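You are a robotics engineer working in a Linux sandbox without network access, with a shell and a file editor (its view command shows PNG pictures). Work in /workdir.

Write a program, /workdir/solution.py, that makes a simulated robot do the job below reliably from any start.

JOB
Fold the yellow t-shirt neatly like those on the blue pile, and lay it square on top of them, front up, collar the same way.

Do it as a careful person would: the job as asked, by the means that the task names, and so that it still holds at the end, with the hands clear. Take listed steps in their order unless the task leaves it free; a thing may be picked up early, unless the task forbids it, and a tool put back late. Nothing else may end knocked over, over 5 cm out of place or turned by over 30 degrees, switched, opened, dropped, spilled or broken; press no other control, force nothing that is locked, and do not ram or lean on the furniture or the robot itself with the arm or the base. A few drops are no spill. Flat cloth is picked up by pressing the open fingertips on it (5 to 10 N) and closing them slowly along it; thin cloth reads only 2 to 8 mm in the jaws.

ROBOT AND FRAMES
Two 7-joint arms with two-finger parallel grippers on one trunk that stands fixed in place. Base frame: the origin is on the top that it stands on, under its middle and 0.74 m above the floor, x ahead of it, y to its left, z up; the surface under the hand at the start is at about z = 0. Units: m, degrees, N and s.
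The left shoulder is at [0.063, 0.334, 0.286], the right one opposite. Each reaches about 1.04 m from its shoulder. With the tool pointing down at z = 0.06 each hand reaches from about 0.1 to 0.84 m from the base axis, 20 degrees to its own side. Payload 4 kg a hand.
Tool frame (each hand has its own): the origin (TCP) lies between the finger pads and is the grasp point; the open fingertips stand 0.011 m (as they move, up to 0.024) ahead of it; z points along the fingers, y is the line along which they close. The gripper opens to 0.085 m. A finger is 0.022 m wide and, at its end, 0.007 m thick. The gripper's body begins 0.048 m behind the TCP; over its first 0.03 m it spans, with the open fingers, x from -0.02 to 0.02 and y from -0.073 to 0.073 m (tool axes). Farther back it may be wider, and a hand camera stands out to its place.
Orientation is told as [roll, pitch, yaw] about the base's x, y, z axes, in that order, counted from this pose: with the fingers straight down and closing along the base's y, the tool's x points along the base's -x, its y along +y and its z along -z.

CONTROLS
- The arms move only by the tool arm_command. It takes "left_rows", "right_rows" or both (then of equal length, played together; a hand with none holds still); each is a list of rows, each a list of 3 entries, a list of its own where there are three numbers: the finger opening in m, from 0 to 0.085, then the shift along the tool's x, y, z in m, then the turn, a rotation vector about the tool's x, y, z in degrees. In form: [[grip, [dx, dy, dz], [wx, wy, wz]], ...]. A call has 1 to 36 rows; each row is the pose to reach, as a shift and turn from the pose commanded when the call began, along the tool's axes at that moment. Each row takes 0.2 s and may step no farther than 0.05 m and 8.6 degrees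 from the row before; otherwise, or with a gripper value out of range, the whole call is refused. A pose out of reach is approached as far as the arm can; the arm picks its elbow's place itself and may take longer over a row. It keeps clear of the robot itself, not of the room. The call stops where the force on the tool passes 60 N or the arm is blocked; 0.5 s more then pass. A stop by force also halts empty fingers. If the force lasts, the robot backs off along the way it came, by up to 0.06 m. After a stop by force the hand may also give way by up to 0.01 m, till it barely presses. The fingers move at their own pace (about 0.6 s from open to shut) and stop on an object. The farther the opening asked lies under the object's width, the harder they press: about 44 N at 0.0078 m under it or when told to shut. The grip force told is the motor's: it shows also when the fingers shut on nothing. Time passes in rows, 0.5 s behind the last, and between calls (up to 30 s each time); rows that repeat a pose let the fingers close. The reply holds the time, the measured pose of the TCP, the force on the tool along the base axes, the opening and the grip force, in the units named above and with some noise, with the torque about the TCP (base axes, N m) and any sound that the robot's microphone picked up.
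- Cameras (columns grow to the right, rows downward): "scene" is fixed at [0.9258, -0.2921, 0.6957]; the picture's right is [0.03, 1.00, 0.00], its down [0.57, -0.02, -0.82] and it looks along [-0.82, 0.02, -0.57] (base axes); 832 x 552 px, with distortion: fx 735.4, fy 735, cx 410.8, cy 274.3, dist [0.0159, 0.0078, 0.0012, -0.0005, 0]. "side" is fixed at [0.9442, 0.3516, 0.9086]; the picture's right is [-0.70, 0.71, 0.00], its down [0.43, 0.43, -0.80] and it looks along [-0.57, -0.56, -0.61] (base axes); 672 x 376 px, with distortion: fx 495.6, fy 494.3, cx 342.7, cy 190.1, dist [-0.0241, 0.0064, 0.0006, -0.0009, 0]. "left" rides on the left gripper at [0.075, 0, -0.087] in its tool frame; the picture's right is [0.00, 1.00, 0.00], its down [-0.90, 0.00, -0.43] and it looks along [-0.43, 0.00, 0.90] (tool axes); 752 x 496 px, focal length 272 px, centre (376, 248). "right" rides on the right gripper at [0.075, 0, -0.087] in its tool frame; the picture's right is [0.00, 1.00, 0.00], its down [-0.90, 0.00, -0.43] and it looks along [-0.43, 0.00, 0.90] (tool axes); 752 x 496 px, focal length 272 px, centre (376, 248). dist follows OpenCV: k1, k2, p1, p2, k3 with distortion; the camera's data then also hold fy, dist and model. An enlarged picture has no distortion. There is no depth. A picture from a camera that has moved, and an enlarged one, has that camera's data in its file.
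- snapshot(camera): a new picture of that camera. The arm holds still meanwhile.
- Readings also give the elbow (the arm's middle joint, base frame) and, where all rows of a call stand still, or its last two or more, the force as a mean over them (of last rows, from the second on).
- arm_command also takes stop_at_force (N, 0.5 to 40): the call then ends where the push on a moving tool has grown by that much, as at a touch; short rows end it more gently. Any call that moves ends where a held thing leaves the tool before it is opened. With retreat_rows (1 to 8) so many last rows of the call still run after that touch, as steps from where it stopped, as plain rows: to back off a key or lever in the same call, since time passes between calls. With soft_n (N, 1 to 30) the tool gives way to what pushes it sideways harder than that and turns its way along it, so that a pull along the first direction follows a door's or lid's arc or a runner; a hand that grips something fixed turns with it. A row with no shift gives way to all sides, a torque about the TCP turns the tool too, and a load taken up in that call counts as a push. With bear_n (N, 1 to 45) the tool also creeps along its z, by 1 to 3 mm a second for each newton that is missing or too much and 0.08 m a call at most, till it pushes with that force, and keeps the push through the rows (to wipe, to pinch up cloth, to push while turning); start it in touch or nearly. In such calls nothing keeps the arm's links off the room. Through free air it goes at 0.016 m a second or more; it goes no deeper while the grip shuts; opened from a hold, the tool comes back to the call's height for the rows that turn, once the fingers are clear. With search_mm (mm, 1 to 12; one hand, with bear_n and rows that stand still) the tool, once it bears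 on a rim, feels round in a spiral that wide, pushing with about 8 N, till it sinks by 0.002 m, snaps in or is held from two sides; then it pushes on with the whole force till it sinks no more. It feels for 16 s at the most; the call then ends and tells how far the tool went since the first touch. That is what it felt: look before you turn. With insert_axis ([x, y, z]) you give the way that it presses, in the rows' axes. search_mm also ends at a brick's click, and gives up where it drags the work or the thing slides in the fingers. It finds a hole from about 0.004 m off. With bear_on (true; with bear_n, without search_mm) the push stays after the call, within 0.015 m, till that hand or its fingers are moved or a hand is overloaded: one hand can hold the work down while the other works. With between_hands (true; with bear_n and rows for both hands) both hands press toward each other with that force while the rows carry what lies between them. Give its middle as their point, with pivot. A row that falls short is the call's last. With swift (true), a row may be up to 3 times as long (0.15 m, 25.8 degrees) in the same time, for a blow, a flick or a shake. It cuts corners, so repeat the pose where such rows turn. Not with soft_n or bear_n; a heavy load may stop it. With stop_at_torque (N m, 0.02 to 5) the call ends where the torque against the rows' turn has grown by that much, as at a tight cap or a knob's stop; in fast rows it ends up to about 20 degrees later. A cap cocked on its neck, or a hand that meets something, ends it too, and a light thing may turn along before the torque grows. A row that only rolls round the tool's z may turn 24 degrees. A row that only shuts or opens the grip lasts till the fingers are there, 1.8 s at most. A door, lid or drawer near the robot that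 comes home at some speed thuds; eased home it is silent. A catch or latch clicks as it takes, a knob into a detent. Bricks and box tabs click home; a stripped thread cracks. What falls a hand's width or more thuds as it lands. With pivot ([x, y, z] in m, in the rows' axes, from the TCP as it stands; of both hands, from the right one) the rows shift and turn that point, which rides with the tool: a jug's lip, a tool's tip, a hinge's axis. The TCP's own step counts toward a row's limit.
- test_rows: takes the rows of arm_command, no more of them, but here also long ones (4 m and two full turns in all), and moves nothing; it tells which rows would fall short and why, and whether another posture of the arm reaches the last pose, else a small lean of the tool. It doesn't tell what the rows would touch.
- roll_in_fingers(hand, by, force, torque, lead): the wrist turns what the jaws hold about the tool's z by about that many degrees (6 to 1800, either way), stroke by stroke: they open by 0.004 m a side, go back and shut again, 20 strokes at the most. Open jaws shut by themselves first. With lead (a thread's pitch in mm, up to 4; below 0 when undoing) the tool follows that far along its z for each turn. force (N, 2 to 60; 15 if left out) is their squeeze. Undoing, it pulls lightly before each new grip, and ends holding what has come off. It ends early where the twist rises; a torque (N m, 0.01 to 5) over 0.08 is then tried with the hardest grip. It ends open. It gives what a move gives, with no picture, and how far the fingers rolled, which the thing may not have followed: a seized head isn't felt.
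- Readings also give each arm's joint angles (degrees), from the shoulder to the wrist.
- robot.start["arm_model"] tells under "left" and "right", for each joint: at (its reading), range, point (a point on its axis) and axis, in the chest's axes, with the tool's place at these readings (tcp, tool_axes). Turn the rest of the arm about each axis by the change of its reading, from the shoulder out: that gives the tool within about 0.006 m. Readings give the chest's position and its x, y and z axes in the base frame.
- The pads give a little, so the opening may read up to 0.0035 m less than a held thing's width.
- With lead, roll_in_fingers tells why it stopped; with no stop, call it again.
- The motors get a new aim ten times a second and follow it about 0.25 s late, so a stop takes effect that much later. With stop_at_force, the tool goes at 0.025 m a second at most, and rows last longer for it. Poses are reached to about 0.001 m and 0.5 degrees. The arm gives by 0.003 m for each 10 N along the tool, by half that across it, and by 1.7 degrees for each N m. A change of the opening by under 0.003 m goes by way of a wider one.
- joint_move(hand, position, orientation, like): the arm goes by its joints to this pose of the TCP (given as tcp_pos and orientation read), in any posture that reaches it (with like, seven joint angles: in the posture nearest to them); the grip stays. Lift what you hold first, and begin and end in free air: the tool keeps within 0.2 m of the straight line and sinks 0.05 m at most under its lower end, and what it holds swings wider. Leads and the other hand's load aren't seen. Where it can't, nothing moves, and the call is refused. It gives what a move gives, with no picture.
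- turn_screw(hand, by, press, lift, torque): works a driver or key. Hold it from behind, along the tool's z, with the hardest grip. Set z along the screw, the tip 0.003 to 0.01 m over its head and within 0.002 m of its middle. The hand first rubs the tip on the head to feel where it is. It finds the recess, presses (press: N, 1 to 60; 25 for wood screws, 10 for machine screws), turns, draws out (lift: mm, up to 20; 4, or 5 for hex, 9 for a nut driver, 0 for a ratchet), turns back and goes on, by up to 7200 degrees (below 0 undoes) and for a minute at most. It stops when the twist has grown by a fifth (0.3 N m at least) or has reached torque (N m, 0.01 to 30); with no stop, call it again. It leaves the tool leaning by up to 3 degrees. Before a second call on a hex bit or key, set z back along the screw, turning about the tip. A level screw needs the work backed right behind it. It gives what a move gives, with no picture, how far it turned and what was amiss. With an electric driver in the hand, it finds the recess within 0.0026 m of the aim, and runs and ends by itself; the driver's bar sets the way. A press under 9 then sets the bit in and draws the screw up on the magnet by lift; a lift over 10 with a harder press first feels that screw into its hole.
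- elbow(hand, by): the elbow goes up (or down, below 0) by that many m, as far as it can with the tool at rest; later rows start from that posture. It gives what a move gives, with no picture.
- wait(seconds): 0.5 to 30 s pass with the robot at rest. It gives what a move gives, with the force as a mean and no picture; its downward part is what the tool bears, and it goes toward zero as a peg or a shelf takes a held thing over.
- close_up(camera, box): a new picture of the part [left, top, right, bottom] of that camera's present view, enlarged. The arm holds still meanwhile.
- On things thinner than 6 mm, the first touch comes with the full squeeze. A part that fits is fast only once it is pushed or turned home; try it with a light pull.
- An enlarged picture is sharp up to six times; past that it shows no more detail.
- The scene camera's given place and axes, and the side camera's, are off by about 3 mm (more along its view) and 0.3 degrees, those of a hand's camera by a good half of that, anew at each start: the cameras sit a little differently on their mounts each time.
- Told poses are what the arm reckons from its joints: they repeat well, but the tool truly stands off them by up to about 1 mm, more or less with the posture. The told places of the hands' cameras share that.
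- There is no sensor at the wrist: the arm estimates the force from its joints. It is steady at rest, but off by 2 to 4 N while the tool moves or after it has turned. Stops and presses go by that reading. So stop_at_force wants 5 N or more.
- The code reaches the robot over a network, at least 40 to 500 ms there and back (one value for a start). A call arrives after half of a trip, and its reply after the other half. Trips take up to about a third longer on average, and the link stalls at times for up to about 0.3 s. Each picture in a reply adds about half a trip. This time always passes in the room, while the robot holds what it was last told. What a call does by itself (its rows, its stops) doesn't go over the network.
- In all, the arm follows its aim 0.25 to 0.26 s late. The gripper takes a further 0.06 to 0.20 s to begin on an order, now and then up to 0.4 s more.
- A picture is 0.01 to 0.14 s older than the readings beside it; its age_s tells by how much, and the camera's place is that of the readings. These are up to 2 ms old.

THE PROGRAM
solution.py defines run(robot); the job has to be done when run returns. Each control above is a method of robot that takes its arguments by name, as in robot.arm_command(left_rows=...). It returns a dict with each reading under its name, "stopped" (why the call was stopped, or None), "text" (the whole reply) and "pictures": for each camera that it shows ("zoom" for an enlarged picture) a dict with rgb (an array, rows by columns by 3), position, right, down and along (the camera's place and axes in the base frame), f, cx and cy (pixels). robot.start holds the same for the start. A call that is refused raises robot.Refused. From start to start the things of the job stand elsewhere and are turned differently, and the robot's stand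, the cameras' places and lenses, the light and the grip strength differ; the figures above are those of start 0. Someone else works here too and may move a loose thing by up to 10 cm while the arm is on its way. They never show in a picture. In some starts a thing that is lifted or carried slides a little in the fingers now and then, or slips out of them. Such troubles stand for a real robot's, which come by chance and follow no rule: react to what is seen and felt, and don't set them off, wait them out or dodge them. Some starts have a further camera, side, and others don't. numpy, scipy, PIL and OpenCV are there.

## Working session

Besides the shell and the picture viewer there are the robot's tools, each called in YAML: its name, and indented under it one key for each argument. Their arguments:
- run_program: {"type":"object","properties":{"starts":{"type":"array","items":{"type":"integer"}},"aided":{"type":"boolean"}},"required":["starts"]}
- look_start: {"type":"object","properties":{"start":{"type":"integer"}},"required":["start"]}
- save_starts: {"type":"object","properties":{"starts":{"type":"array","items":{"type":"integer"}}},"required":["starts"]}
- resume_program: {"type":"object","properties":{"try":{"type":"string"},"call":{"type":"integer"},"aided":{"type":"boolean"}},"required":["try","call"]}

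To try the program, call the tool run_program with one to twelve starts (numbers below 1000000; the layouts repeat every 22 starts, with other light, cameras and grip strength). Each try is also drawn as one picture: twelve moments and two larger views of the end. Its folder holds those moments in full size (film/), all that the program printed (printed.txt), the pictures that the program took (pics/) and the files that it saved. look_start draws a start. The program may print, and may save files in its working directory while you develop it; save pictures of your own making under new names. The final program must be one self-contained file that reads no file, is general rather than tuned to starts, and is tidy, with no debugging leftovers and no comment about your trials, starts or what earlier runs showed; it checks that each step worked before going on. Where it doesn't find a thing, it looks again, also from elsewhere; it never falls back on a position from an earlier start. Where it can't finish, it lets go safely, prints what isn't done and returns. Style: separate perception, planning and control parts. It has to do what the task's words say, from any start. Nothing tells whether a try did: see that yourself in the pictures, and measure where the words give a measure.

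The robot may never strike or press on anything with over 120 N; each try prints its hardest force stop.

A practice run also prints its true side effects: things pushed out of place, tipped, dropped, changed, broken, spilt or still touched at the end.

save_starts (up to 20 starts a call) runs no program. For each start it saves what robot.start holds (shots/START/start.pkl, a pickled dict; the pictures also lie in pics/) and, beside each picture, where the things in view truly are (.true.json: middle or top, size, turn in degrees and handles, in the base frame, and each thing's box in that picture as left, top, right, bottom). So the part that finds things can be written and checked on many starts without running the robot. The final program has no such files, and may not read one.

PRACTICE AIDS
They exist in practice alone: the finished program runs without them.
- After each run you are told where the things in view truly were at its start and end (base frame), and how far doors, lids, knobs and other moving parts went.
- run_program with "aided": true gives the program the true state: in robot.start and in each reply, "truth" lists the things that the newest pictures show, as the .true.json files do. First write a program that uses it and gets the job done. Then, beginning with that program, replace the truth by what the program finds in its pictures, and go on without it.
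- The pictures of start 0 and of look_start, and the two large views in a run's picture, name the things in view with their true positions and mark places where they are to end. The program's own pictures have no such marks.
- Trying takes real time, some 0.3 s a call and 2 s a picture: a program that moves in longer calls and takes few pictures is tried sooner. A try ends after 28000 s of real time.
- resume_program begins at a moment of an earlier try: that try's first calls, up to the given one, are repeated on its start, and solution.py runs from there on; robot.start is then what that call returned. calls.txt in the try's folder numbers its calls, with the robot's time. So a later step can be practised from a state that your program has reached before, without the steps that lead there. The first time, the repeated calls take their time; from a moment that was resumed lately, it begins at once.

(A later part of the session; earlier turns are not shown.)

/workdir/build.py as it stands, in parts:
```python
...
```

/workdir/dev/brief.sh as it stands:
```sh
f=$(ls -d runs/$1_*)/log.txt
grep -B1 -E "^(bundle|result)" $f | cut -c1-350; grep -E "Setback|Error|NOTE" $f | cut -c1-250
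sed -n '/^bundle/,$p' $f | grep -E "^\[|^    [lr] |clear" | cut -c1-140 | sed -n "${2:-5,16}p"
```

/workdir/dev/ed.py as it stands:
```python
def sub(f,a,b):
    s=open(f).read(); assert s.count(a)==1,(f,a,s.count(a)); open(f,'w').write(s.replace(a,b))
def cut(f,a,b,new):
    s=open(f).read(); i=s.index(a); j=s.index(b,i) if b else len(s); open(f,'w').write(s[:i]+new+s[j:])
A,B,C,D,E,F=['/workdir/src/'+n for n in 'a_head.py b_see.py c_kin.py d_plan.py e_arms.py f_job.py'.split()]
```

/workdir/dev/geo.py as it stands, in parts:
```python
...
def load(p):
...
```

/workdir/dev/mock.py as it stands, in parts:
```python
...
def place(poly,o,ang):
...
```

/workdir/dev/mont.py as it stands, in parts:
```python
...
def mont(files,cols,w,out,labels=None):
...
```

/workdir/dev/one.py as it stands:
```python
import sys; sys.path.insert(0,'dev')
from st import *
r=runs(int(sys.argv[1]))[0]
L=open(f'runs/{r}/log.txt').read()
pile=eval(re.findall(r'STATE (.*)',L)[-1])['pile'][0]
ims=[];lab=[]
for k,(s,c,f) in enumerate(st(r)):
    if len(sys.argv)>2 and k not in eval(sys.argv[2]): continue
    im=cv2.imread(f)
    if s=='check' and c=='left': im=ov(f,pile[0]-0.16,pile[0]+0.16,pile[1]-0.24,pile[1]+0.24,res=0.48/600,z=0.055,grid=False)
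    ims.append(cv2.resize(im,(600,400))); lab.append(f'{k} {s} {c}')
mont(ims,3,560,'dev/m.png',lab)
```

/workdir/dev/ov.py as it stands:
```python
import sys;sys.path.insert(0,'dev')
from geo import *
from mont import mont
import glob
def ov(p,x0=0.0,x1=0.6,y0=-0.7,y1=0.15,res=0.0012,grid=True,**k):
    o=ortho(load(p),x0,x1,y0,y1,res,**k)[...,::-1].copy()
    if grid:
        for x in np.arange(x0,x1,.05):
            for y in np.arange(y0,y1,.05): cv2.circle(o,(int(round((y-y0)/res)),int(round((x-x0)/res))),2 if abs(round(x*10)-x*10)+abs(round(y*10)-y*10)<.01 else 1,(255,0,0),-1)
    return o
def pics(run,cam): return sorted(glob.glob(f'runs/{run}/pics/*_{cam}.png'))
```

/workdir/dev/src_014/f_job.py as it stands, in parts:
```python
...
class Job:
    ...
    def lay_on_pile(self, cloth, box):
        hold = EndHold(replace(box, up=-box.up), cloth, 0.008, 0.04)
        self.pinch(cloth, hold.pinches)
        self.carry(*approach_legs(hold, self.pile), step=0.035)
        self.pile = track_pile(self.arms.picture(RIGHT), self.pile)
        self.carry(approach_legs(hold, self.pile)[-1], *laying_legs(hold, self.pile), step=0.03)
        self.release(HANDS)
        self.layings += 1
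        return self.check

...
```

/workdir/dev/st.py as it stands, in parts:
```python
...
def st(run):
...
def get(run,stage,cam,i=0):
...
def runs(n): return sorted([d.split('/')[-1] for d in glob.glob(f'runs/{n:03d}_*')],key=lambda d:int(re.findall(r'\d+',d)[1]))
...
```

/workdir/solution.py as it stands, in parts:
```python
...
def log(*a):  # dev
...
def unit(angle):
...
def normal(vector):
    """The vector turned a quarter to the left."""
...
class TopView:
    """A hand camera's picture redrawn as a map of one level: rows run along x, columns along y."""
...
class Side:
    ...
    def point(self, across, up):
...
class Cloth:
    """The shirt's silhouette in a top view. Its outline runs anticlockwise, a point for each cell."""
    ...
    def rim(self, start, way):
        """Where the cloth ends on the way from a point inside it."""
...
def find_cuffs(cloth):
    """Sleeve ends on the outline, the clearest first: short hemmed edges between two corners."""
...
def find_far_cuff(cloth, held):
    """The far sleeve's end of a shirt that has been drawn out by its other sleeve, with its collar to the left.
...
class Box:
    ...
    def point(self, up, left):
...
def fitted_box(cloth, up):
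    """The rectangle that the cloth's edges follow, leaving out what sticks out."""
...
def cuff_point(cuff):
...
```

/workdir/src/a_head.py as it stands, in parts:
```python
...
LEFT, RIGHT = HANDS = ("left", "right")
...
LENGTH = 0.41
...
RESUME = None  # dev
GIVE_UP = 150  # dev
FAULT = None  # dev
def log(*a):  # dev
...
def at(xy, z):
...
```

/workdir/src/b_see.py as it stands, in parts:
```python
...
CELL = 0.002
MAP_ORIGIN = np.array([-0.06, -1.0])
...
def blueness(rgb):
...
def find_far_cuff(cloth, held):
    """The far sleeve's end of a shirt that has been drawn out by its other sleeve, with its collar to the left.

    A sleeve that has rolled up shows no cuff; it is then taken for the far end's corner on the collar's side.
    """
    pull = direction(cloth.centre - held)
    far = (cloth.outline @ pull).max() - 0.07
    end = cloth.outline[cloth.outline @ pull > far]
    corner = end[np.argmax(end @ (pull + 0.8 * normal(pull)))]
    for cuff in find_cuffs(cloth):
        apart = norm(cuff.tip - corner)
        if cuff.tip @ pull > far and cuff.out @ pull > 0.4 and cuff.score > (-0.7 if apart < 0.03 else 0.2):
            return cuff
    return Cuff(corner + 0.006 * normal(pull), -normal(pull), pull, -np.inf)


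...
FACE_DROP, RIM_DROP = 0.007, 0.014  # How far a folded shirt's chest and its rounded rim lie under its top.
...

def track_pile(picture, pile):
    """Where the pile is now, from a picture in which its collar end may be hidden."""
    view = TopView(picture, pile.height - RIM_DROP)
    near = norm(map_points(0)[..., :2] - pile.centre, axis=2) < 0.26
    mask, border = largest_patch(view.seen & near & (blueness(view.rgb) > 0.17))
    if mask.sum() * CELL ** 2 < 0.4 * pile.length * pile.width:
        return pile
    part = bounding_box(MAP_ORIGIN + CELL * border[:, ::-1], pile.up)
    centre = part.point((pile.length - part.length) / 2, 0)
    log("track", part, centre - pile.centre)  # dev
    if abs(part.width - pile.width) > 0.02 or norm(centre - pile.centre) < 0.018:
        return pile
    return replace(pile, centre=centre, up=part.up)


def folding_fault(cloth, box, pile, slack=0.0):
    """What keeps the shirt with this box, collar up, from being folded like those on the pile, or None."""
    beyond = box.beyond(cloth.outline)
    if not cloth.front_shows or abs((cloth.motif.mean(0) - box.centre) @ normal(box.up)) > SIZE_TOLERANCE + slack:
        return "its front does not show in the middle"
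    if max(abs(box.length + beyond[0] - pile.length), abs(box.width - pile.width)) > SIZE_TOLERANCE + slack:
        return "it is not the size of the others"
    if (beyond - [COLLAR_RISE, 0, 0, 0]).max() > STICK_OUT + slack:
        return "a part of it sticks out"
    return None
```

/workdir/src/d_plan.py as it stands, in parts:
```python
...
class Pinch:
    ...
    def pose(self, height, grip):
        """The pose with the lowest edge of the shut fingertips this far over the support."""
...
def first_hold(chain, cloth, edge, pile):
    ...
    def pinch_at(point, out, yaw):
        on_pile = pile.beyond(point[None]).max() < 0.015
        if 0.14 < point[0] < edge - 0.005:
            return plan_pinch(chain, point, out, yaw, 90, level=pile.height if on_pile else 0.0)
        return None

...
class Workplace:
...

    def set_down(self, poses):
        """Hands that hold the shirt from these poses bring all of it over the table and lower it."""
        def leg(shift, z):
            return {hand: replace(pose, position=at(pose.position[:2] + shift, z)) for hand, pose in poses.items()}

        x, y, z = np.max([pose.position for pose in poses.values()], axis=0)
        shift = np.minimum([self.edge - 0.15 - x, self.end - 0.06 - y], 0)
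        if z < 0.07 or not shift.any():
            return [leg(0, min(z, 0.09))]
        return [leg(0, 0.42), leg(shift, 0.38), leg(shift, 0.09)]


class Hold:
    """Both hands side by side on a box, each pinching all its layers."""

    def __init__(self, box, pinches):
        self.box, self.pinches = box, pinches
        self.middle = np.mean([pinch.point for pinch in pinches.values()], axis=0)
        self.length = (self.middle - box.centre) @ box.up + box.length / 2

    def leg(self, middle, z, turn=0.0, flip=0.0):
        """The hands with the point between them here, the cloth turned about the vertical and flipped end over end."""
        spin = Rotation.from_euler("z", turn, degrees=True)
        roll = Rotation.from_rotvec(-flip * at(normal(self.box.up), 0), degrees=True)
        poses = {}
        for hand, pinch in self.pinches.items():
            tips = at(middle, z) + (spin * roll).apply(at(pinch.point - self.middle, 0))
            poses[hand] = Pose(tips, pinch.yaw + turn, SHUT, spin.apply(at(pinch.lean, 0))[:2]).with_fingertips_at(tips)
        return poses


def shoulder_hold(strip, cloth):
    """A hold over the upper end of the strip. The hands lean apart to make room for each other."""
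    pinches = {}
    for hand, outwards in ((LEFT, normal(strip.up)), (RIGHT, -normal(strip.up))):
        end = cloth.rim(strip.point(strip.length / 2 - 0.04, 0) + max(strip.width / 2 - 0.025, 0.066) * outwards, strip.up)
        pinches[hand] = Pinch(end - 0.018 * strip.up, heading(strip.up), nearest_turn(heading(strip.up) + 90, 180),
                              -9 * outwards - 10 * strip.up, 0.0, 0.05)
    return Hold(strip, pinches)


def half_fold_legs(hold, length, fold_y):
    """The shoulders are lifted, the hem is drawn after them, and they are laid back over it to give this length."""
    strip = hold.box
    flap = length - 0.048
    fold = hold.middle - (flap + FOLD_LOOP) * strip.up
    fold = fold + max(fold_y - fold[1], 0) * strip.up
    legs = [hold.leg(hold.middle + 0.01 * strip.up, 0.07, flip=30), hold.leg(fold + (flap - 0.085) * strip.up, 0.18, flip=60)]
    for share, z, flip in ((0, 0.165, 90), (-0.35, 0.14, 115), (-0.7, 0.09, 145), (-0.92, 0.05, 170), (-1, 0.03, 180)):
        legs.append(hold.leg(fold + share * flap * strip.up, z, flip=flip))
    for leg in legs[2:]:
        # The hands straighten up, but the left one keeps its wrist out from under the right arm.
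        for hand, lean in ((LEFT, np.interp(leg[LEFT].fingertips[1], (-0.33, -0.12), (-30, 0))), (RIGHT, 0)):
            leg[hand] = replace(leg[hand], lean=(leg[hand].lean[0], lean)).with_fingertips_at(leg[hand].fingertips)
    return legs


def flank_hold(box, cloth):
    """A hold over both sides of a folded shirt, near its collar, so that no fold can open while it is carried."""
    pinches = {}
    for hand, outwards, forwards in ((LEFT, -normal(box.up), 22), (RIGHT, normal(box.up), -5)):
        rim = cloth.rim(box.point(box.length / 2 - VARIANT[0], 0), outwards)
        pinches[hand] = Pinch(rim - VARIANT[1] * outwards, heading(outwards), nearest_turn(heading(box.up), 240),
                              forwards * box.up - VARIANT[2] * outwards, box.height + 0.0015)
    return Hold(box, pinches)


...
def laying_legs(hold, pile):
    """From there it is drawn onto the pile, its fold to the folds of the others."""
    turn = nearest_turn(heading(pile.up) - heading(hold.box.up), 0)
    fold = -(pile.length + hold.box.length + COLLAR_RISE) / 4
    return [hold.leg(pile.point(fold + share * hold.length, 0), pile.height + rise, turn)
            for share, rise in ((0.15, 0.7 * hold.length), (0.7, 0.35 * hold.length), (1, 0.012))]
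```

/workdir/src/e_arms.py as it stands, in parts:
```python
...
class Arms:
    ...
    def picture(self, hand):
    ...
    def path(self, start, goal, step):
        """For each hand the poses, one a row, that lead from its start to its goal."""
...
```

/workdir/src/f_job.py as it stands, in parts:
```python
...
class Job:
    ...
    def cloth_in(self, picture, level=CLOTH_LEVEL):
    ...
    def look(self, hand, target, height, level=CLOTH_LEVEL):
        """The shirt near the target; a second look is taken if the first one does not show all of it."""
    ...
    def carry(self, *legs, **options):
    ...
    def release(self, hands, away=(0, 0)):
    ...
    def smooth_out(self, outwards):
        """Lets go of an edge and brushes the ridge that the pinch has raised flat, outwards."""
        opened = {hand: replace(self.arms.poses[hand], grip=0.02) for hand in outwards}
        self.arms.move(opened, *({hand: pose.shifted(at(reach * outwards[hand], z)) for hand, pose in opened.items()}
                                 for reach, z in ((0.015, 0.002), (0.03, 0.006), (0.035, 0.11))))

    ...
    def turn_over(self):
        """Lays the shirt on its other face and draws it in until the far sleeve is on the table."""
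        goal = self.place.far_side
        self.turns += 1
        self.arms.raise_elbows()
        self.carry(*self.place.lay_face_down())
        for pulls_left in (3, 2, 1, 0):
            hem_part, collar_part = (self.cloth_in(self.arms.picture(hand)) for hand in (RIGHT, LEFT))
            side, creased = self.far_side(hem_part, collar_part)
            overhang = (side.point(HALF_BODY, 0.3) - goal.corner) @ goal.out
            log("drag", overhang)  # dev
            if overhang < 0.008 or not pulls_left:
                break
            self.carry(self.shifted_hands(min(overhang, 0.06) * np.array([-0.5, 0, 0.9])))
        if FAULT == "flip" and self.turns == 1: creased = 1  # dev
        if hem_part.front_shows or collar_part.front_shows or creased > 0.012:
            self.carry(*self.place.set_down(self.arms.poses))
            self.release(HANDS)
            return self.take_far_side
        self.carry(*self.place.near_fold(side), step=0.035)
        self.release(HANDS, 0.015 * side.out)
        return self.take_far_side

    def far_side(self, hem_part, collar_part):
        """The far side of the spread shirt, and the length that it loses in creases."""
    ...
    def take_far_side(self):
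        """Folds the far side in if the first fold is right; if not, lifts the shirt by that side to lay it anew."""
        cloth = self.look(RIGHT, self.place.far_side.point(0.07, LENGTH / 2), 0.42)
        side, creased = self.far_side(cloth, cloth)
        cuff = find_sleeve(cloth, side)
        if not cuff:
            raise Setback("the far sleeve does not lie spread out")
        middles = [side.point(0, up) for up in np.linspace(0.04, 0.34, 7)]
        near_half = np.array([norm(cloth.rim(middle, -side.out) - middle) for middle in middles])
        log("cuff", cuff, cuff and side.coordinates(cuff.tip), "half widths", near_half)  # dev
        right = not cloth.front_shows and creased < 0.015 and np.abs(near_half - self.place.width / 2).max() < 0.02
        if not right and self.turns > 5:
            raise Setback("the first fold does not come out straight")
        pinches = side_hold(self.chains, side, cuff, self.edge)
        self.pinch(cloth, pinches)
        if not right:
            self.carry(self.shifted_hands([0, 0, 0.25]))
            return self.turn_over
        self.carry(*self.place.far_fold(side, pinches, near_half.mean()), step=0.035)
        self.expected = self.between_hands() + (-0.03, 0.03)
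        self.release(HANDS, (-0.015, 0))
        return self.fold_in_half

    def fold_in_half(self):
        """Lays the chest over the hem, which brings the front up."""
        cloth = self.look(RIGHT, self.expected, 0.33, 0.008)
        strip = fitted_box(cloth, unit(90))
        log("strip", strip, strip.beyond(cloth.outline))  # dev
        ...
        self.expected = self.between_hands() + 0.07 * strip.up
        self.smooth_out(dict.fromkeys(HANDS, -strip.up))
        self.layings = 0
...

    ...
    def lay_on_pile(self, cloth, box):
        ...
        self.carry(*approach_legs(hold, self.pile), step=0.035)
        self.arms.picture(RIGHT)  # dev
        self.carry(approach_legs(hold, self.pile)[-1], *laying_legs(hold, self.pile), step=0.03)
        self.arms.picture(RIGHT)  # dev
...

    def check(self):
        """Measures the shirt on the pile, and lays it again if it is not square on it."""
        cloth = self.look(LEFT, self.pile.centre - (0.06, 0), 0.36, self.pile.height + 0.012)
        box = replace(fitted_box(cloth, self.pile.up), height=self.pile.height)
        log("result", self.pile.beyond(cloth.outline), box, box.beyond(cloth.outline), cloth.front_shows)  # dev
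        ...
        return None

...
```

resume_program:
  try: "014_start95"
  call: 51
  aided: true

```text
start 95: the program ran to its end; ended at 137 s after 22 calls; force stops 0; side effects: none; picture: runs/017_start95/film.png
truly, at the start (base frame, m): yellow t-shirt middle [0.324, -0.065, 0.035], its own corners (two of the hem, then the upper outer ends) [[0.368, -0.052, 0.003], [0.327, -0.052, 0.001], [0.267, 0.0, 0.001], [0.358, -0.163, 0.001]], the middle of its top edge [0.273, -0.087, 0.007], 21% lying open; folded blue t-shirt middle [0.339, 0.325, 0.031], turned 91.0 degrees; folded blue t-shirt middle [0.34, 0.334, 0.01], turned 89.0 degrees
truly, at the end (base frame, m): yellow t-shirt middle [0.359, 0.322, 0.054], its own corners (two of the hem, then the upper outer ends) [[0.277, 0.305, 0.053], [0.277, 0.353, 0.047], [0.338, 0.275, 0.066], [0.363, 0.256, 0.053]], the middle of its top edge [0.246, 0.311, 0.043], 28% lying open; folded blue t-shirt middle [0.339, 0.325, 0.031], turned 91.0 degrees; folded blue t-shirt middle [0.34, 0.334, 0.01], turned 89.0 degrees
Done: the shirt lies folded on the pile.
```

```bash
cd /workdir; bash dev/brief.sh 017; python3 dev/one.py 17 "(3,4,5,6,7,8)"
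```

```text
    truth {'centre': [0.327, -0.112, 0.013], 'corners': [[0.24, -0.016, 0.008], [0.233, -0.2, 0.011], [0.404, -0.222, 0.026], [0.413, -0.017, 0.018]], 'top_z': 0.039, 'own_corners': [[0.335, -0.194, 0.014], [0.295, -0.196, 0.006], [0.376, -0.139, 0.023], [0.391, -0.116, 0.012]], 'lies_open': 0.26, 'neck': [0.331, -0.228, 0.002]}
bundle Box(centre=array([ 0.321, -0.119]), up=array([-0.024, -1.   ]), length=0.21404519780012168, width=0.17603286889536054, height=0.0) [0.006 0.002 0.001 0.005]
--
    truth {'centre': [0.359, 0.322, 0.054], 'corners': [[0.244, 0.394, 0.055], [0.254, 0.229, 0.051], [0.455, 0.236, 0.063], [0.452, 0.42, 0.051]], 'top_z': 0.073, 'own_corners': [[0.277, 0.305, 0.053], [0.277, 0.353, 0.047], [0.338, 0.275, 0.066], [0.363, 0.256, 0.053]], 'lies_open': 0.28, 'neck': [0.246, 0.311, 0.043]}
result [-0.012  0.002  0.001 -0.004] Box(centre=array([0.354, 0.325]), up=array([-0.999, -0.042]), length=0.21284775323226912, width=0.18566207781884062, height=0.04099999999999998) [0.005 0.001 0.002 0.   ] True
    l [ 0.244 -0.176  0.033] yaw 269 [  5. -22.] F [7.6, -2.1, 7.4] gap 0.0048 43.0 q [  66   42   -3  113  -17    2 -140] err 0.0065
    r [ 0.397 -0.183  0.031] yaw 269 [-6.  5.] F [-5.2, -1.4, 12.1] gap 0.0048 43.1 q [-17  52 -54 116  50  44  23] err 0.0047
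[work/pick_up/lay_on_pile/carry rows 24] t=127.3 wall=284
    l [0.454 0.409 0.247] yaw 181 [-22.  -6.] F [4.7, -10.5, -2.0] gap 0.0043 43.2 q [-18  33  -9  77   2  93   8] err 0.0007
    r [0.446 0.25  0.25 ] yaw 181 [5. 6.] F [-0.5, 2.8, -1.6] gap 0.0043 41.9 q [ 49  56 -31  32  27  88 -63] err 0.0033
[work/pick_up/lay_on_pile/carry rows 11] t=130.2 wall=326
    l [0.295 0.406 0.076] yaw 181 [-22.  -6.] F [6.2, -9.8, 1.4] gap 0.0043 43.0 q [-23  33  -7 120   5  50  11] err 0.0014
    r [0.289 0.247 0.079] yaw 181 [5. 6.] F [-1.8, 2.0, 2.4] gap 0.0043 43.0 q [ 55  53 -29  75  33  53 -90] err 0.0043
[work/pick_up/lay_on_pile/smooth_out rows 6] t=133.7 wall=359
    l [0.295 0.441 0.185] yaw 181 [-22.  -6.] F [6.2, -2.6, -2.4] gap 0.0199 0.1 q [-28  20  -7 112   4  71  18] err 0.0007
    r [0.289 0.208 0.186] yaw 181 [5. 6.] F [-2.7, -1.6, 1.5] gap 0.0204 0.0 q [ 50  42 -34  75  28  63 -86] err 0.0011
[work/check/look/view rows 12] t=136.7 wall=362
```

View /workdir/dev/m.png

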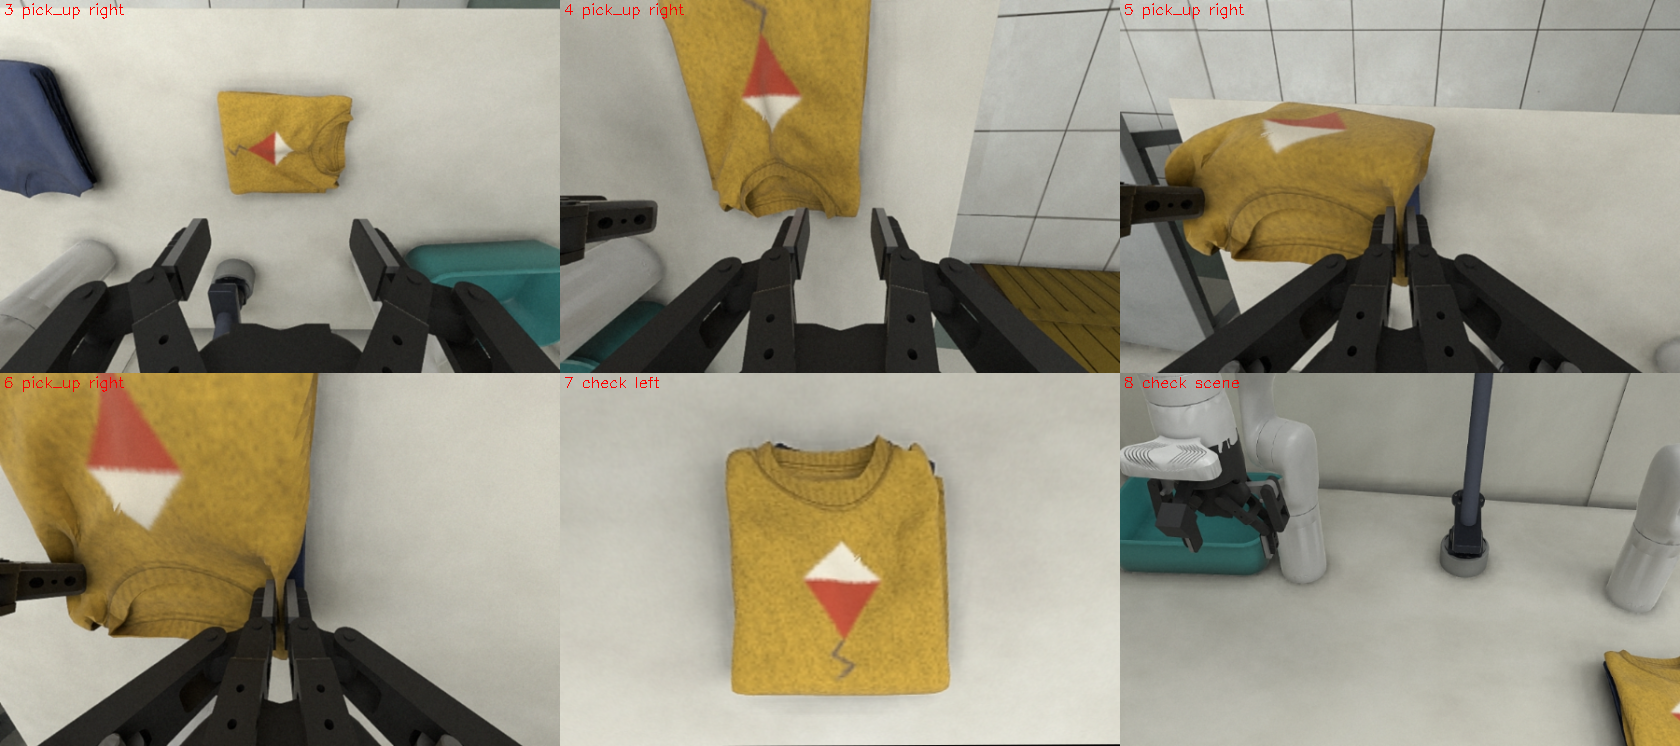

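```bash
cd /workdir; grep "truth" runs/017_start95/log.txt | sed -n 5,7p | cut -c1-350; python3 - <<'E'
import sys; sys.path.insert(0,'/workdir/dev')
from ed import *
sub(D,"flap = length - 0.048","flap = length - 0.038")
sub(D,"((0.15, 0.7 * hold.length), (0.7, 0.35 * hold.length), (1, 0.012))","((0.15, 0.7 * hold.length), (0.98, 0.3 * hold.length), (1, 0.012))")
sub(D,"max(strip.width / 2 - 0.025, 0.066)","max(strip.width / 2 - 0.016, 0.066)")
E
python3 build.py resume 014_start95 fold_in_half "(0.06,0.008,6)"
```

```text
    truth {'centre': [0.327, -0.112, 0.013], 'corners': [[0.24, -0.016, 0.008], [0.233, -0.2, 0.011], [0.404, -0.222, 0.026], [0.413, -0.017, 0.018]], 'top_z': 0.039, 'own_corners': [[0.335, -0.194, 0.014], [0.295, -0.196, 0.006], [0.376, -0.139, 0.023], [0.391, -0.116, 0.012]], 'lies_open': 0.26, 'neck': [0.331, -0.228, 0.002]}
    truth {'centre': [0.472, 0.323, 0.174], 'corners': [[0.408, 0.246, 0.243], [0.498, 0.231, 0.13], [0.511, 0.411, 0.1], [0.414, 0.403, 0.23]], 'top_z': 0.25, 'own_corners': [[0.43, 0.308, 0.216], [0.429, 0.36, 0.209], [0.487, 0.275, 0.214], [0.471, 0.256, 0.177]], 'lies_open': 0.13, 'neck': [0.406, 0.314, 0.231]}
    truth {'centre': [0.359, 0.323, 0.054], 'corners': [[0.256, 0.4, 0.059], [0.252, 0.243, 0.072], [0.453, 0.236, 0.064], [0.451, 0.42, 0.051]], 'top_z': 0.08, 'own_corners': [[0.276, 0.305, 0.051], [0.276, 0.356, 0.046], [0.335, 0.275, 0.065], [0.363, 0.256, 0.053]], 'lies_open': 0.26, 'neck': [0.249, 0.311, 0.062]}
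['50 92.6 s arm_command', '51 94.5 s arm_command', '52 97.5 s arm_command', '53 97.5 s snapshot'] 94.5
1324 lines
```

resume_program:
  try: "014_start95"
  call: 51
  aided: true

```text
start 95: the program ran to its end; ended at 137 s after 22 calls; force stops 0; side effects: none; picture: runs/018_start95/film.png
truly, at the start (base frame, m): yellow t-shirt middle [0.324, -0.065, 0.035], its own corners (two of the hem, then the upper outer ends) [[0.368, -0.052, 0.003], [0.327, -0.052, 0.001], [0.267, 0.0, 0.001], [0.358, -0.163, 0.001]], the middle of its top edge [0.273, -0.087, 0.007], 21% lying open; folded blue t-shirt middle [0.339, 0.325, 0.031], turned 91.0 degrees; folded blue t-shirt middle [0.34, 0.334, 0.01], turned 89.0 degrees
truly, at the end (base frame, m): yellow t-shirt middle [0.353, 0.328, 0.054], its own corners (two of the hem, then the upper outer ends) [[0.292, 0.307, 0.051], [0.29, 0.352, 0.049], [0.315, 0.279, 0.062], [0.321, 0.277, 0.051]], the middle of its top edge [0.226, 0.335, 0.043], 30% lying open; folded blue t-shirt middle [0.339, 0.325, 0.031], turned 91.0 degrees; folded blue t-shirt middle [0.34, 0.334, 0.01], turned 89.0 degrees
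Done: the shirt lies folded on the pile.
```

```bash
cd /workdir; bash dev/brief.sh 018 5,6; grep "truth" runs/018_start95/log.txt | sed -n 6,7p | cut -c1-350; python3 dev/one.py 18 "(0,3,4,5,6,7)"
```

```text
    truth {'centre': [0.329, -0.118, 0.013], 'corners': [[0.241, -0.019, 0.008], [0.256, -0.244, 0.011], [0.411, -0.231, 0.01], [0.414, -0.015, 0.009]], 'top_z': 0.038, 'own_corners': [[0.344, -0.181, 0.009], [0.31, -0.182, 0.007], [0.378, -0.154, 0.022], [0.372, -0.15, 0.009]], 'lies_open': 0.28, 'neck': [0.336, -0.243, 0.002]}
bundle Box(centre=array([ 0.325, -0.128]), up=array([ 0.025, -1.   ]), length=0.22823762862610436, width=0.1769958229795873, height=0.0) [ 0.011 -0.     0.003  0.002]
--
    truth {'centre': [0.353, 0.328, 0.054], 'corners': [[0.23, 0.259, 0.056], [0.448, 0.232, 0.057], [0.455, 0.415, 0.05], [0.237, 0.422, 0.043]], 'top_z': 0.077, 'own_corners': [[0.292, 0.307, 0.051], [0.29, 0.352, 0.049], [0.315, 0.279, 0.062], [0.321, 0.277, 0.051]], 'lies_open': 0.3, 'neck': [0.226, 0.335, 0.043]}
result [ 0.005  0.001 -0.001  0.008] Box(centre=array([0.345, 0.33 ]), up=array([-0.995,  0.096]), length=0.23088628487734697, width=0.1840215217852587, height=0.04099999999999998) [0.012 0.    0.005 0.002] True
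    l [ 0.253 -0.181  0.033] yaw 271 [  7. -22.] F [7.3, -1.7, 7.4] gap 0.0043 43.0 q [  67   42   -2  111   -8    3 -152] err 0.0066
    r [ 0.404 -0.181  0.03 ] yaw 271 [-6.  5.] F [-6.6, -2.4, 11.6] gap 0.0043 43.1 q [-17  52 -54 114  49  45  26] err 0.0043
    truth {'centre': [0.472, 0.325, 0.178], 'corners': [[0.393, 0.411, 0.217], [0.395, 0.245, 0.232], [0.504, 0.231, 0.121], [0.504, 0.414, 0.104]], 'top_z': 0.241, 'own_corners': [[0.446, 0.309, 0.207], [0.444, 0.356, 0.207], [0.474, 0.275, 0.224], [0.478, 0.28, 0.213]], 'lies_open': 0.15, 'neck': [0.388, 0.322, 0.214]}
    truth {'centre': [0.354, 0.324, 0.053], 'corners': [[0.237, 0.408, 0.048], [0.241, 0.243, 0.062], [0.451, 0.232, 0.05], [0.454, 0.415, 0.051]], 'top_z': 0.077, 'own_corners': [[0.293, 0.306, 0.048], [0.29, 0.352, 0.047], [0.32, 0.273, 0.058], [0.324, 0.276, 0.05]], 'lies_open': 0.28, 'neck': [0.234, 0.319, 0.045]}
```

View /workdir/dev/m.png

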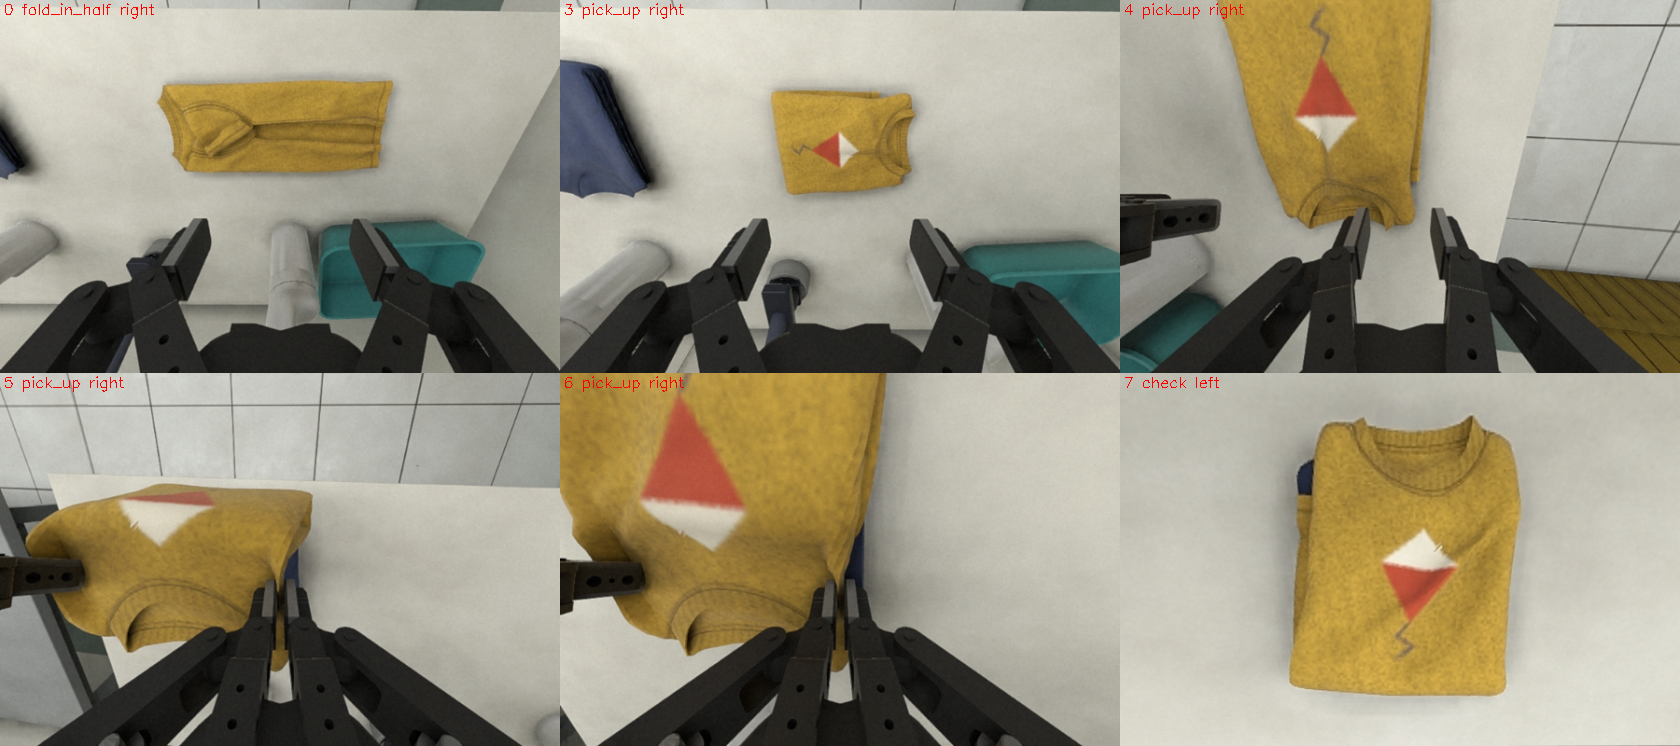

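```bash
cd /workdir; cat dev/cuffs.py; grep -h "^strip\|^pinch" runs/017_start95/log.txt runs/018_start95/log.txt | sed -E 's/([0-9]\.[0-9]{3})[0-9]+/\1/g; s/array//g' | cut -c1-260
```

```text
import sys; sys.path.insert(0,'dev')
from st import *
import solution as S, pickle
from multiprocessing import Pool
S.log=lambda *a: None
def items(r):
    L=open(f'runs/{r}/log.txt').read(); F=st(r); k=-1; out=[]
    for l in L.split('\n'):
        if l.startswith('PIC'): k+=1
        if l.startswith('    truth') and k<len(F) and F[k][1]=='right' and F[k][0] in('take_sleeve','turn_over'): out.append((r,F[k][0],F[k][2],eval(l[10:])))
    return out
def one(it):
    r,stg,f,t=it; p=load(f)
    if p['position'][2]<.3: return []
    c=S.Cloth(S.TopView(p),.52)
    if not c.found: return []
    o=[]
    for k in S.find_cuffs(c)[:2]:
        if k.score<-1: continue
        T=np.array(t['own_corners'])[2:,:2]
        d=np.linalg.norm(T-k.tip,axis=1).min(); e=np.linalg.norm(T-k.tip-.09*k.along,axis=1).min()
        m=k.tip+.045*k.along; box=(m[0]-.11,m[0]+.11,m[1]-.11,m[1]+.11); im=ov(f,*box,res=.0015,grid=False)
        cv2.circle(im,(int((k.tip[1]-box[2])/.0015),int((k.tip[0]-box[0])/.0015)),3,(255,0,0),-1)
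        o.append(('ok' if d<.025 else 'rev' if e<.025 else 'no',k.score,r,im,t['top_z']>.1 and stg=='take_sleeve'))
    return o
if __name__=='__main__':
    I=[i for n in (10,11,13) for r in runs(n) for i in items(r)]
    R=sum(Pool(4).map(one,I),[])
    for kind in('ok','rev','no'):
        for heap in (1,0): print(kind,heap,np.round(sorted(x[1] for x in R if x[0]==kind and x[4]==heap),1))
    B=[x for x in R if x[0]!='ok']+[x for x in R if x[0]=='ok' and x[4]][:8]
    mont([x[3] for x in B],12,146,'dev/m.png',['%s %.1f %s'%(x[0],x[1],x[2][9:]) for x in B])
strip Box(centre=([ 0.329, -0.297]), up=([-0.014,  1.   ]), length=0.421, width=0.172, height=0.0) [0.009 0.006 0.    0.002]
pinch {'left': Pinch(point=([ 0.26 , -0.109]), out=90.821, yaw=180.821, lean=([ 9.143, -9.87 ]), level=0.0, opening=0.05), 'right': Pinch(point=([ 0.392, -0.103]), out=90.821, yaw=180.821, lean=([ -8.856, -10.128]), level=0.0, opening=0.05)}
pinch {'left': Pinch(point=([ 0.241, -0.179]), out=178.598, yaw=268.598, lean=([  5.46, -22.14]), level=0.001, opening=0.04), 'right': Pinch(point=([ 0.397, -0.183]), out=-1.401, yaw=268.598, lean=([-5.876,  5.145]), level=0.001, opening=0.04)}
strip Box(centre=([ 0.329, -0.297]), up=([-0.014,  1.   ]), length=0.421, width=0.172, height=0.0) [0.009 0.006 0.    0.002]
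pinch {'left': Pinch(point=([ 0.256, -0.111]), out=90.821, yaw=180.821, lean=([ 9.143, -9.87 ]), level=0.0, opening=0.05), 'right': Pinch(point=([ 0.396, -0.105]), out=90.821, yaw=180.821, lean=([ -8.856, -10.128]), level=0.0, opening=0.05)}
pinch {'left': Pinch(point=([ 0.25 , -0.184]), out=-178.571, yaw=271.428, lean=([  6.547, -21.844]), level=0.001, opening=0.04), 'right': Pinch(point=([ 0.405, -0.18 ]), out=1.428, yaw=271.428, lean=([-6.123,  4.849]), level=0.001, opening=0.04)}
```

```bash
cd /workdir; python3 build.py; cat > dev/far.py <<'E'
import sys; sys.path.insert(0,'dev')
from st import *
import solution as S
from multiprocessing import Pool
S.log=lambda *a: None
def items(r):
    L=open(f'runs/{r}/log.txt').read(); F=st(r); k=-1; out=[]; held=None
    for l in L.split('\n'):
        if l.startswith('    r ['): held=np.array([float(x) for x in l[7:].split(']')[0].split()])
        if l.startswith('PIC'):
            k+=1
            if k<len(F) and F[k][1]=='left' and F[k][0]=='spread' and load(F[k][2])['position'][2]>.3: out.append([r,F[k][2],held[:2],None,k])
        if l.startswith('    truth') and out and out[-1][4]==k: out[-1][3]=eval(l[10:])
    return out[:1] if r.startswith('013') else out
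def one(it):
    r,f,held,t,_=it; c=S.Cloth(S.TopView(load(f)),.52); k=S.find_far_cuff(c,held)
    box=(held[0]-.17,held[0]+.17,held[1]+.17,held[1]+.57); res=.4/240; im=ov(f,*box,res=res,grid=False)
    px=lambda p:(int((p[1]-box[2])/res),int((p[0]-box[0])/res))
    for q in S.find_cuffs(c):
        if q.score>-1.2: cv2.line(im,px(q.tip),px(q.tip+.09*q.along),(0,150,0),1); cv2.putText(im,'%.1f'%q.score,px(q.tip+.045*q.along),0,.4,(0,0,0),1)
    if k: cv2.circle(im,px(S.cuff_point(k)),4,(255,0,0),-1)
    if t:
        for p in t['own_corners'][2:]: cv2.circle(im,px(p),4,(0,0,255),1)
    return im,r[1:3]+' '+r[9:]
if __name__=='__main__':
    I=[i for n in sys.argv[1:] for r in runs(int(n)) for i in items(r)]
    R=Pool(4).map(one,I); mont([x[0] for x in R],8,240,'dev/m.png',[x[1] for x in R])
E
python3 dev/far.py 11 12 13 14
```

```text
1324 lines
```

View /workdir/dev/m.png

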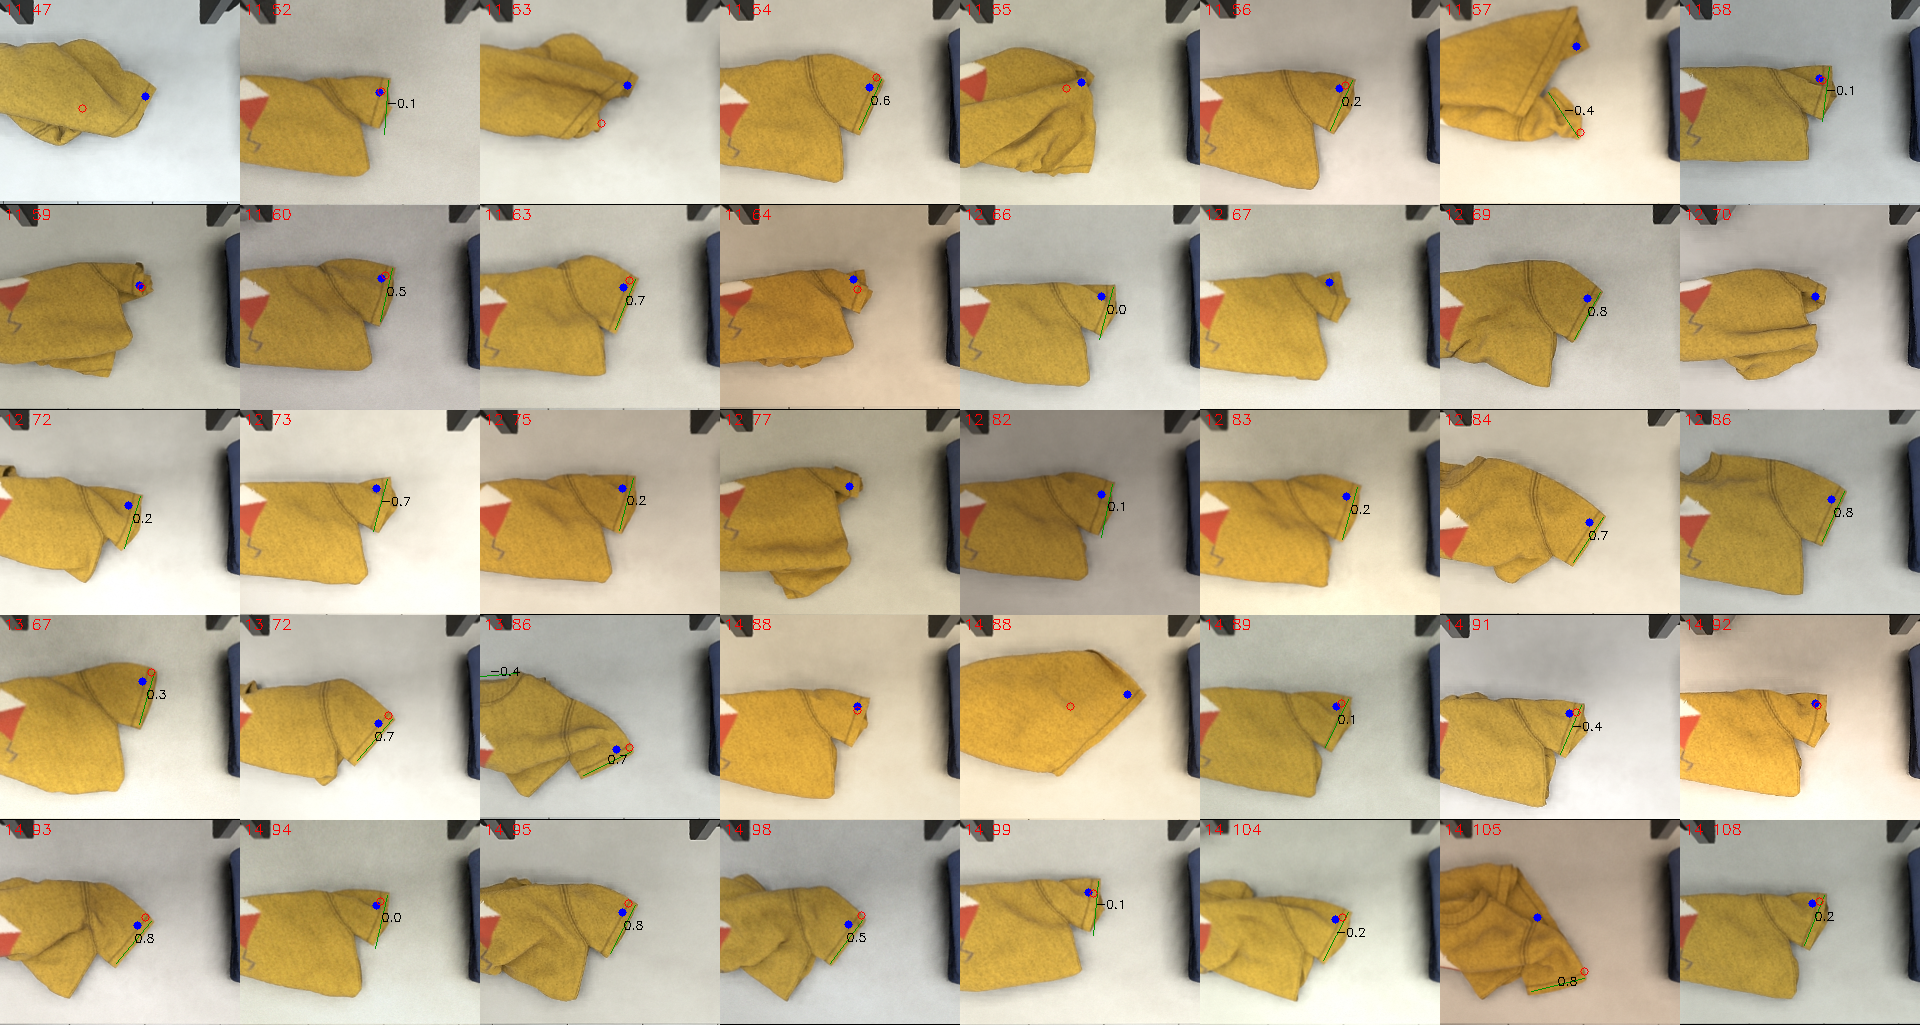

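```bash
cd /workdir; cat > dev/strip.py <<'E'
import sys; sys.path.insert(0,'dev')
from st import *
import solution as S
S.log=lambda *a: None
A=[]
for r in runs(int(sys.argv[1])):
    f=get(r,'fold_in_half','right',0)
    if not f: continue
    c=S.Cloth(S.TopView(load(f),0.008),.52); b=S.fitted_box(c,S.unit(90)); l=S.normal(b.up)
    up,left=(c.outline-b.centre)@b.up,(c.outline-b.centre)@l
    cp=[left[np.argmax(np.where(s*left>0.02,up,-1))] for s in(1,-1)]
    ups=np.array([.02,.1,.2,.27,.33,.385])-b.length/2
    W=[[np.linalg.norm(c.rim(b.point(u,0),s*l)-b.point(u,0)) for u in ups] for s in(1,-1)]
    L=open(f'runs/{r}/log.txt').read()
    a=[float(x) for x in re.findall(r'^(?:side|   true).*? up=array\(\[ *(\S+?) *,',L,re.M)[-2:]]
    v=np.r_[W[0],W[1],cp,-b.up[0],a[0]-a[1]]*1000; A.append(v); print(r[9:].ljust(4),'near',v[:6].astype(int),'far',v[6:12].astype(int),'collar',v[12:14].astype(int),'tilt',v[14:].astype(int))
print(np.round(np.mean(A,0)))
E
python3 dev/strip.py 14; python3 dev/strip.py 12 | tail -1
```

```text
88   near [87 89 87 84 84 89] far [84 86 89 85 84 80] collar [ 45 -58] tilt [41 19]
89   near [85 89 88 87 87 84] far [87 91 87 86 86 85] collar [ 50 -49] tilt [13 15]
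91   near [82 85 87 85 89 95] far [81 84 88 83 89 81] collar [ 60 -44] tilt [35 -3]
92   near [87 86 87 83 84 89] far [82 87 88 84 86 86] collar [ 45 -59] tilt [32 20]
93   near [80 84 84 86 84 83] far [79 83 87 84 83 83] collar [ 45 -57] tilt [15 29]
94   near [79 82 85 80 81 82] far [85 82 84 82 84 79] collar [ 54 -45] tilt [18  5]
95   near [79 86 87 86 85 84] far [86 87 87 85 84 85] collar [ 44 -53] tilt [14  2]
98   near [79 85 85 86 87 89] far [81 79 86 85 88 88] collar [ 52 -47] tilt [18 43]
99   near [87 87 82 77 84 83] far [83 86 84 83 82 79] collar [ 61 -39] tilt [-8 11]
108  near [86 84 87 86 84 83] far [85 87 86 84 84 84] collar [ 45 -54] tilt [  8 -18]
[ 83.  86.  86.  84.  85.  86.  84.  85.  87.  85.  85.  83.  51. -51.
  19.  12.]
  21.  13.]
```

```bash
cd /workdir; cat > /tmp/e.py <<'E'
import sys; sys.path.insert(0,'/workdir/dev')
from ed import *
sub(B,"""        apart = norm(cuff.tip - corner)
        if cuff.tip @ pull > far and cuff.out @ pull > 0.4 and cuff.score > (-0.7 if apart < 0.03 else 0.2):
""","""        likely = norm(cuff.tip - corner) < 0.03 and cuff.out @ pull > 0.4
        if cuff.tip @ pull > far - 0.03 and cuff.score > (-0.7 if likely else 0.1):
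""")
cut(B,"def track_pile","def folding_fault",'''def track_pile(picture, pile):
    """Where a mostly hidden pile is now: it has gone as far as its blue shows outside its former place."""
    view = TopView(picture, pile.height - RIM_DROP)
    blue = ndimage.binary_opening(view.seen & (blueness(view.rgb) > 0.17), iterations=3)
    points = MAP_ORIGIN + CELL * np.argwhere(blue)
    points = points[norm(points - pile.centre, axis=1) < 0.26]
    if not len(points):
        return pile
    beyond = pile.beyond(points)
    log("track", beyond)  # dev
    up, down, left, right = beyond * (beyond > 0.022)
    return replace(pile, centre=pile.point(up - down, left - right))


''')
sub(D,"flap = length - 0.038","flap = length - 0.043")
sub(D,"""    pinches = {}
    for hand, outwards, forwards in""","""    pinches = {}
    from_fold = min(box.length - 0.045, LENGTH - box.length - 0.03)
    for hand, outwards, forwards in""")
sub(D,'"""A hold over both sides of a folded shirt, near its collar, so that no fold can open while it is carried."""','"""A hold over both sides of a folded shirt where its hem ends under the chest, so that no fold can open."""')
sub(D,"box.length / 2 - VARIANT[0]","from_fold - box.length / 2")
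sub(D,"VARIANT[1] * outwards","0.008 * outwards")
sub(D,"VARIANT[2] * outwards","6 * outwards")
sub(D,"if 0.14 < point[0] < edge - 0.005:","if 0.14 < point[0] < edge - 0.005 and norm(point - chain.shoulder[:2]) > 0.16:")
cut(D,"    def set_down","class Hold",'''    def set_down(self, poses):
        """Hands that hold the shirt from these poses lift it and lower it where it can be reached again."""
        shift = self.middle - np.mean([pose.position[:2] for pose in poses.values()], axis=0)
        return [{hand: replace(pose, position=at(pose.position[:2] + move, z)) for hand, pose in poses.items()}
                for move, z in ((0, 0.42), (shift + (0.02, 0.15), 0.42), (shift + (0.02, 0.05), 0.09))]


''')
sub(F,"""        if FAULT == "flip" and self.turns == 1: creased = 1  # dev
        if hem_part.front_shows or collar_part.front_shows or creased > 0.012:
            self.carry(*self.place.set_down(self.arms.poses))
            self.release(HANDS)
            return self.take_far_side
""","")
sub(F,"side, creased = self.far_side(hem_part, collar_part)","side = self.far_side(hem_part, collar_part)[0]")
sub(F,'"""Lays the shirt on its other face and draws it in until the far sleeve is on the table."""','"""Lays the shirt on its other face, draws it in until the far sleeve is on the table and folds the near side."""')
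sub(F,"        if not right and self.turns > 5:","""        if FAULT == "flip" and self.turns == 1: right = False  # dev
        if not right and self.turns > 5:""")
sub(F,"((0.015, 0.002), (0.03, 0.006), (0.035, 0.11))","((0.01, 0.005), (0.022, 0.018), (0.03, 0.11))")
sub(F,"""        self.arms.picture(RIGHT)  # dev
        self.carry(approach""","""        self.pile = track_pile(self.arms.picture(RIGHT), self.pile)
        self.carry(approach""")
sub(F,"""        self.arms.picture(RIGHT)  # dev
        self.smooth_out""","""        self.smooth_out""")
sub(F,"""        cloth = self.look(LEFT, self.pile.centre - (0.06, 0), 0.36, self.pile.height + 0.012)
""","""        picture = self.view(LEFT, self.pile.centre - (0.06, 0), 0.36)
        cloth = self.cloth_in(picture, self.pile.height + 0.012)
        self.pile = track_pile(picture, self.pile)
""")
sub(F,"    FAULT = None  # dev","    FAULT = [None, None, None, 'relay'][int(np.random.default_rng().integers(4))]  # dev")
sub(A,"GIVE_UP = 150","GIVE_UP = 200")
E
python3 /tmp/e.py && python3 build.py && python3 dev/mock.py
```

```text
1316 lines
Done: the shirt lies folded on the pile.
0 t=126 {}
Done: the shirt lies folded on the pile.
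1 t=125 {}
Done: the shirt lies folded on the pile.
3 t=128 {}
Done: the shirt lies folded on the pile.
4 t=126 {}
Done: the shirt lies folded on the pile.
6 t=140 {}
Done: the shirt lies folded on the pile.
7 t=128 {}
Done: the shirt lies folded on the pile.
9 t=128 {}
Done: the shirt lies folded on the pile.
16 t=126 {}
Done: the shirt lies folded on the pile.
17 t=126 {}
Done: the shirt lies folded on the pile.
18 t=145 {}
Done: the shirt lies folded on the pile.
20 t=141 {('turn_over', 'arms'): 0.019}
Done: the shirt lies folded on the pile.
21 t=126 {}
```

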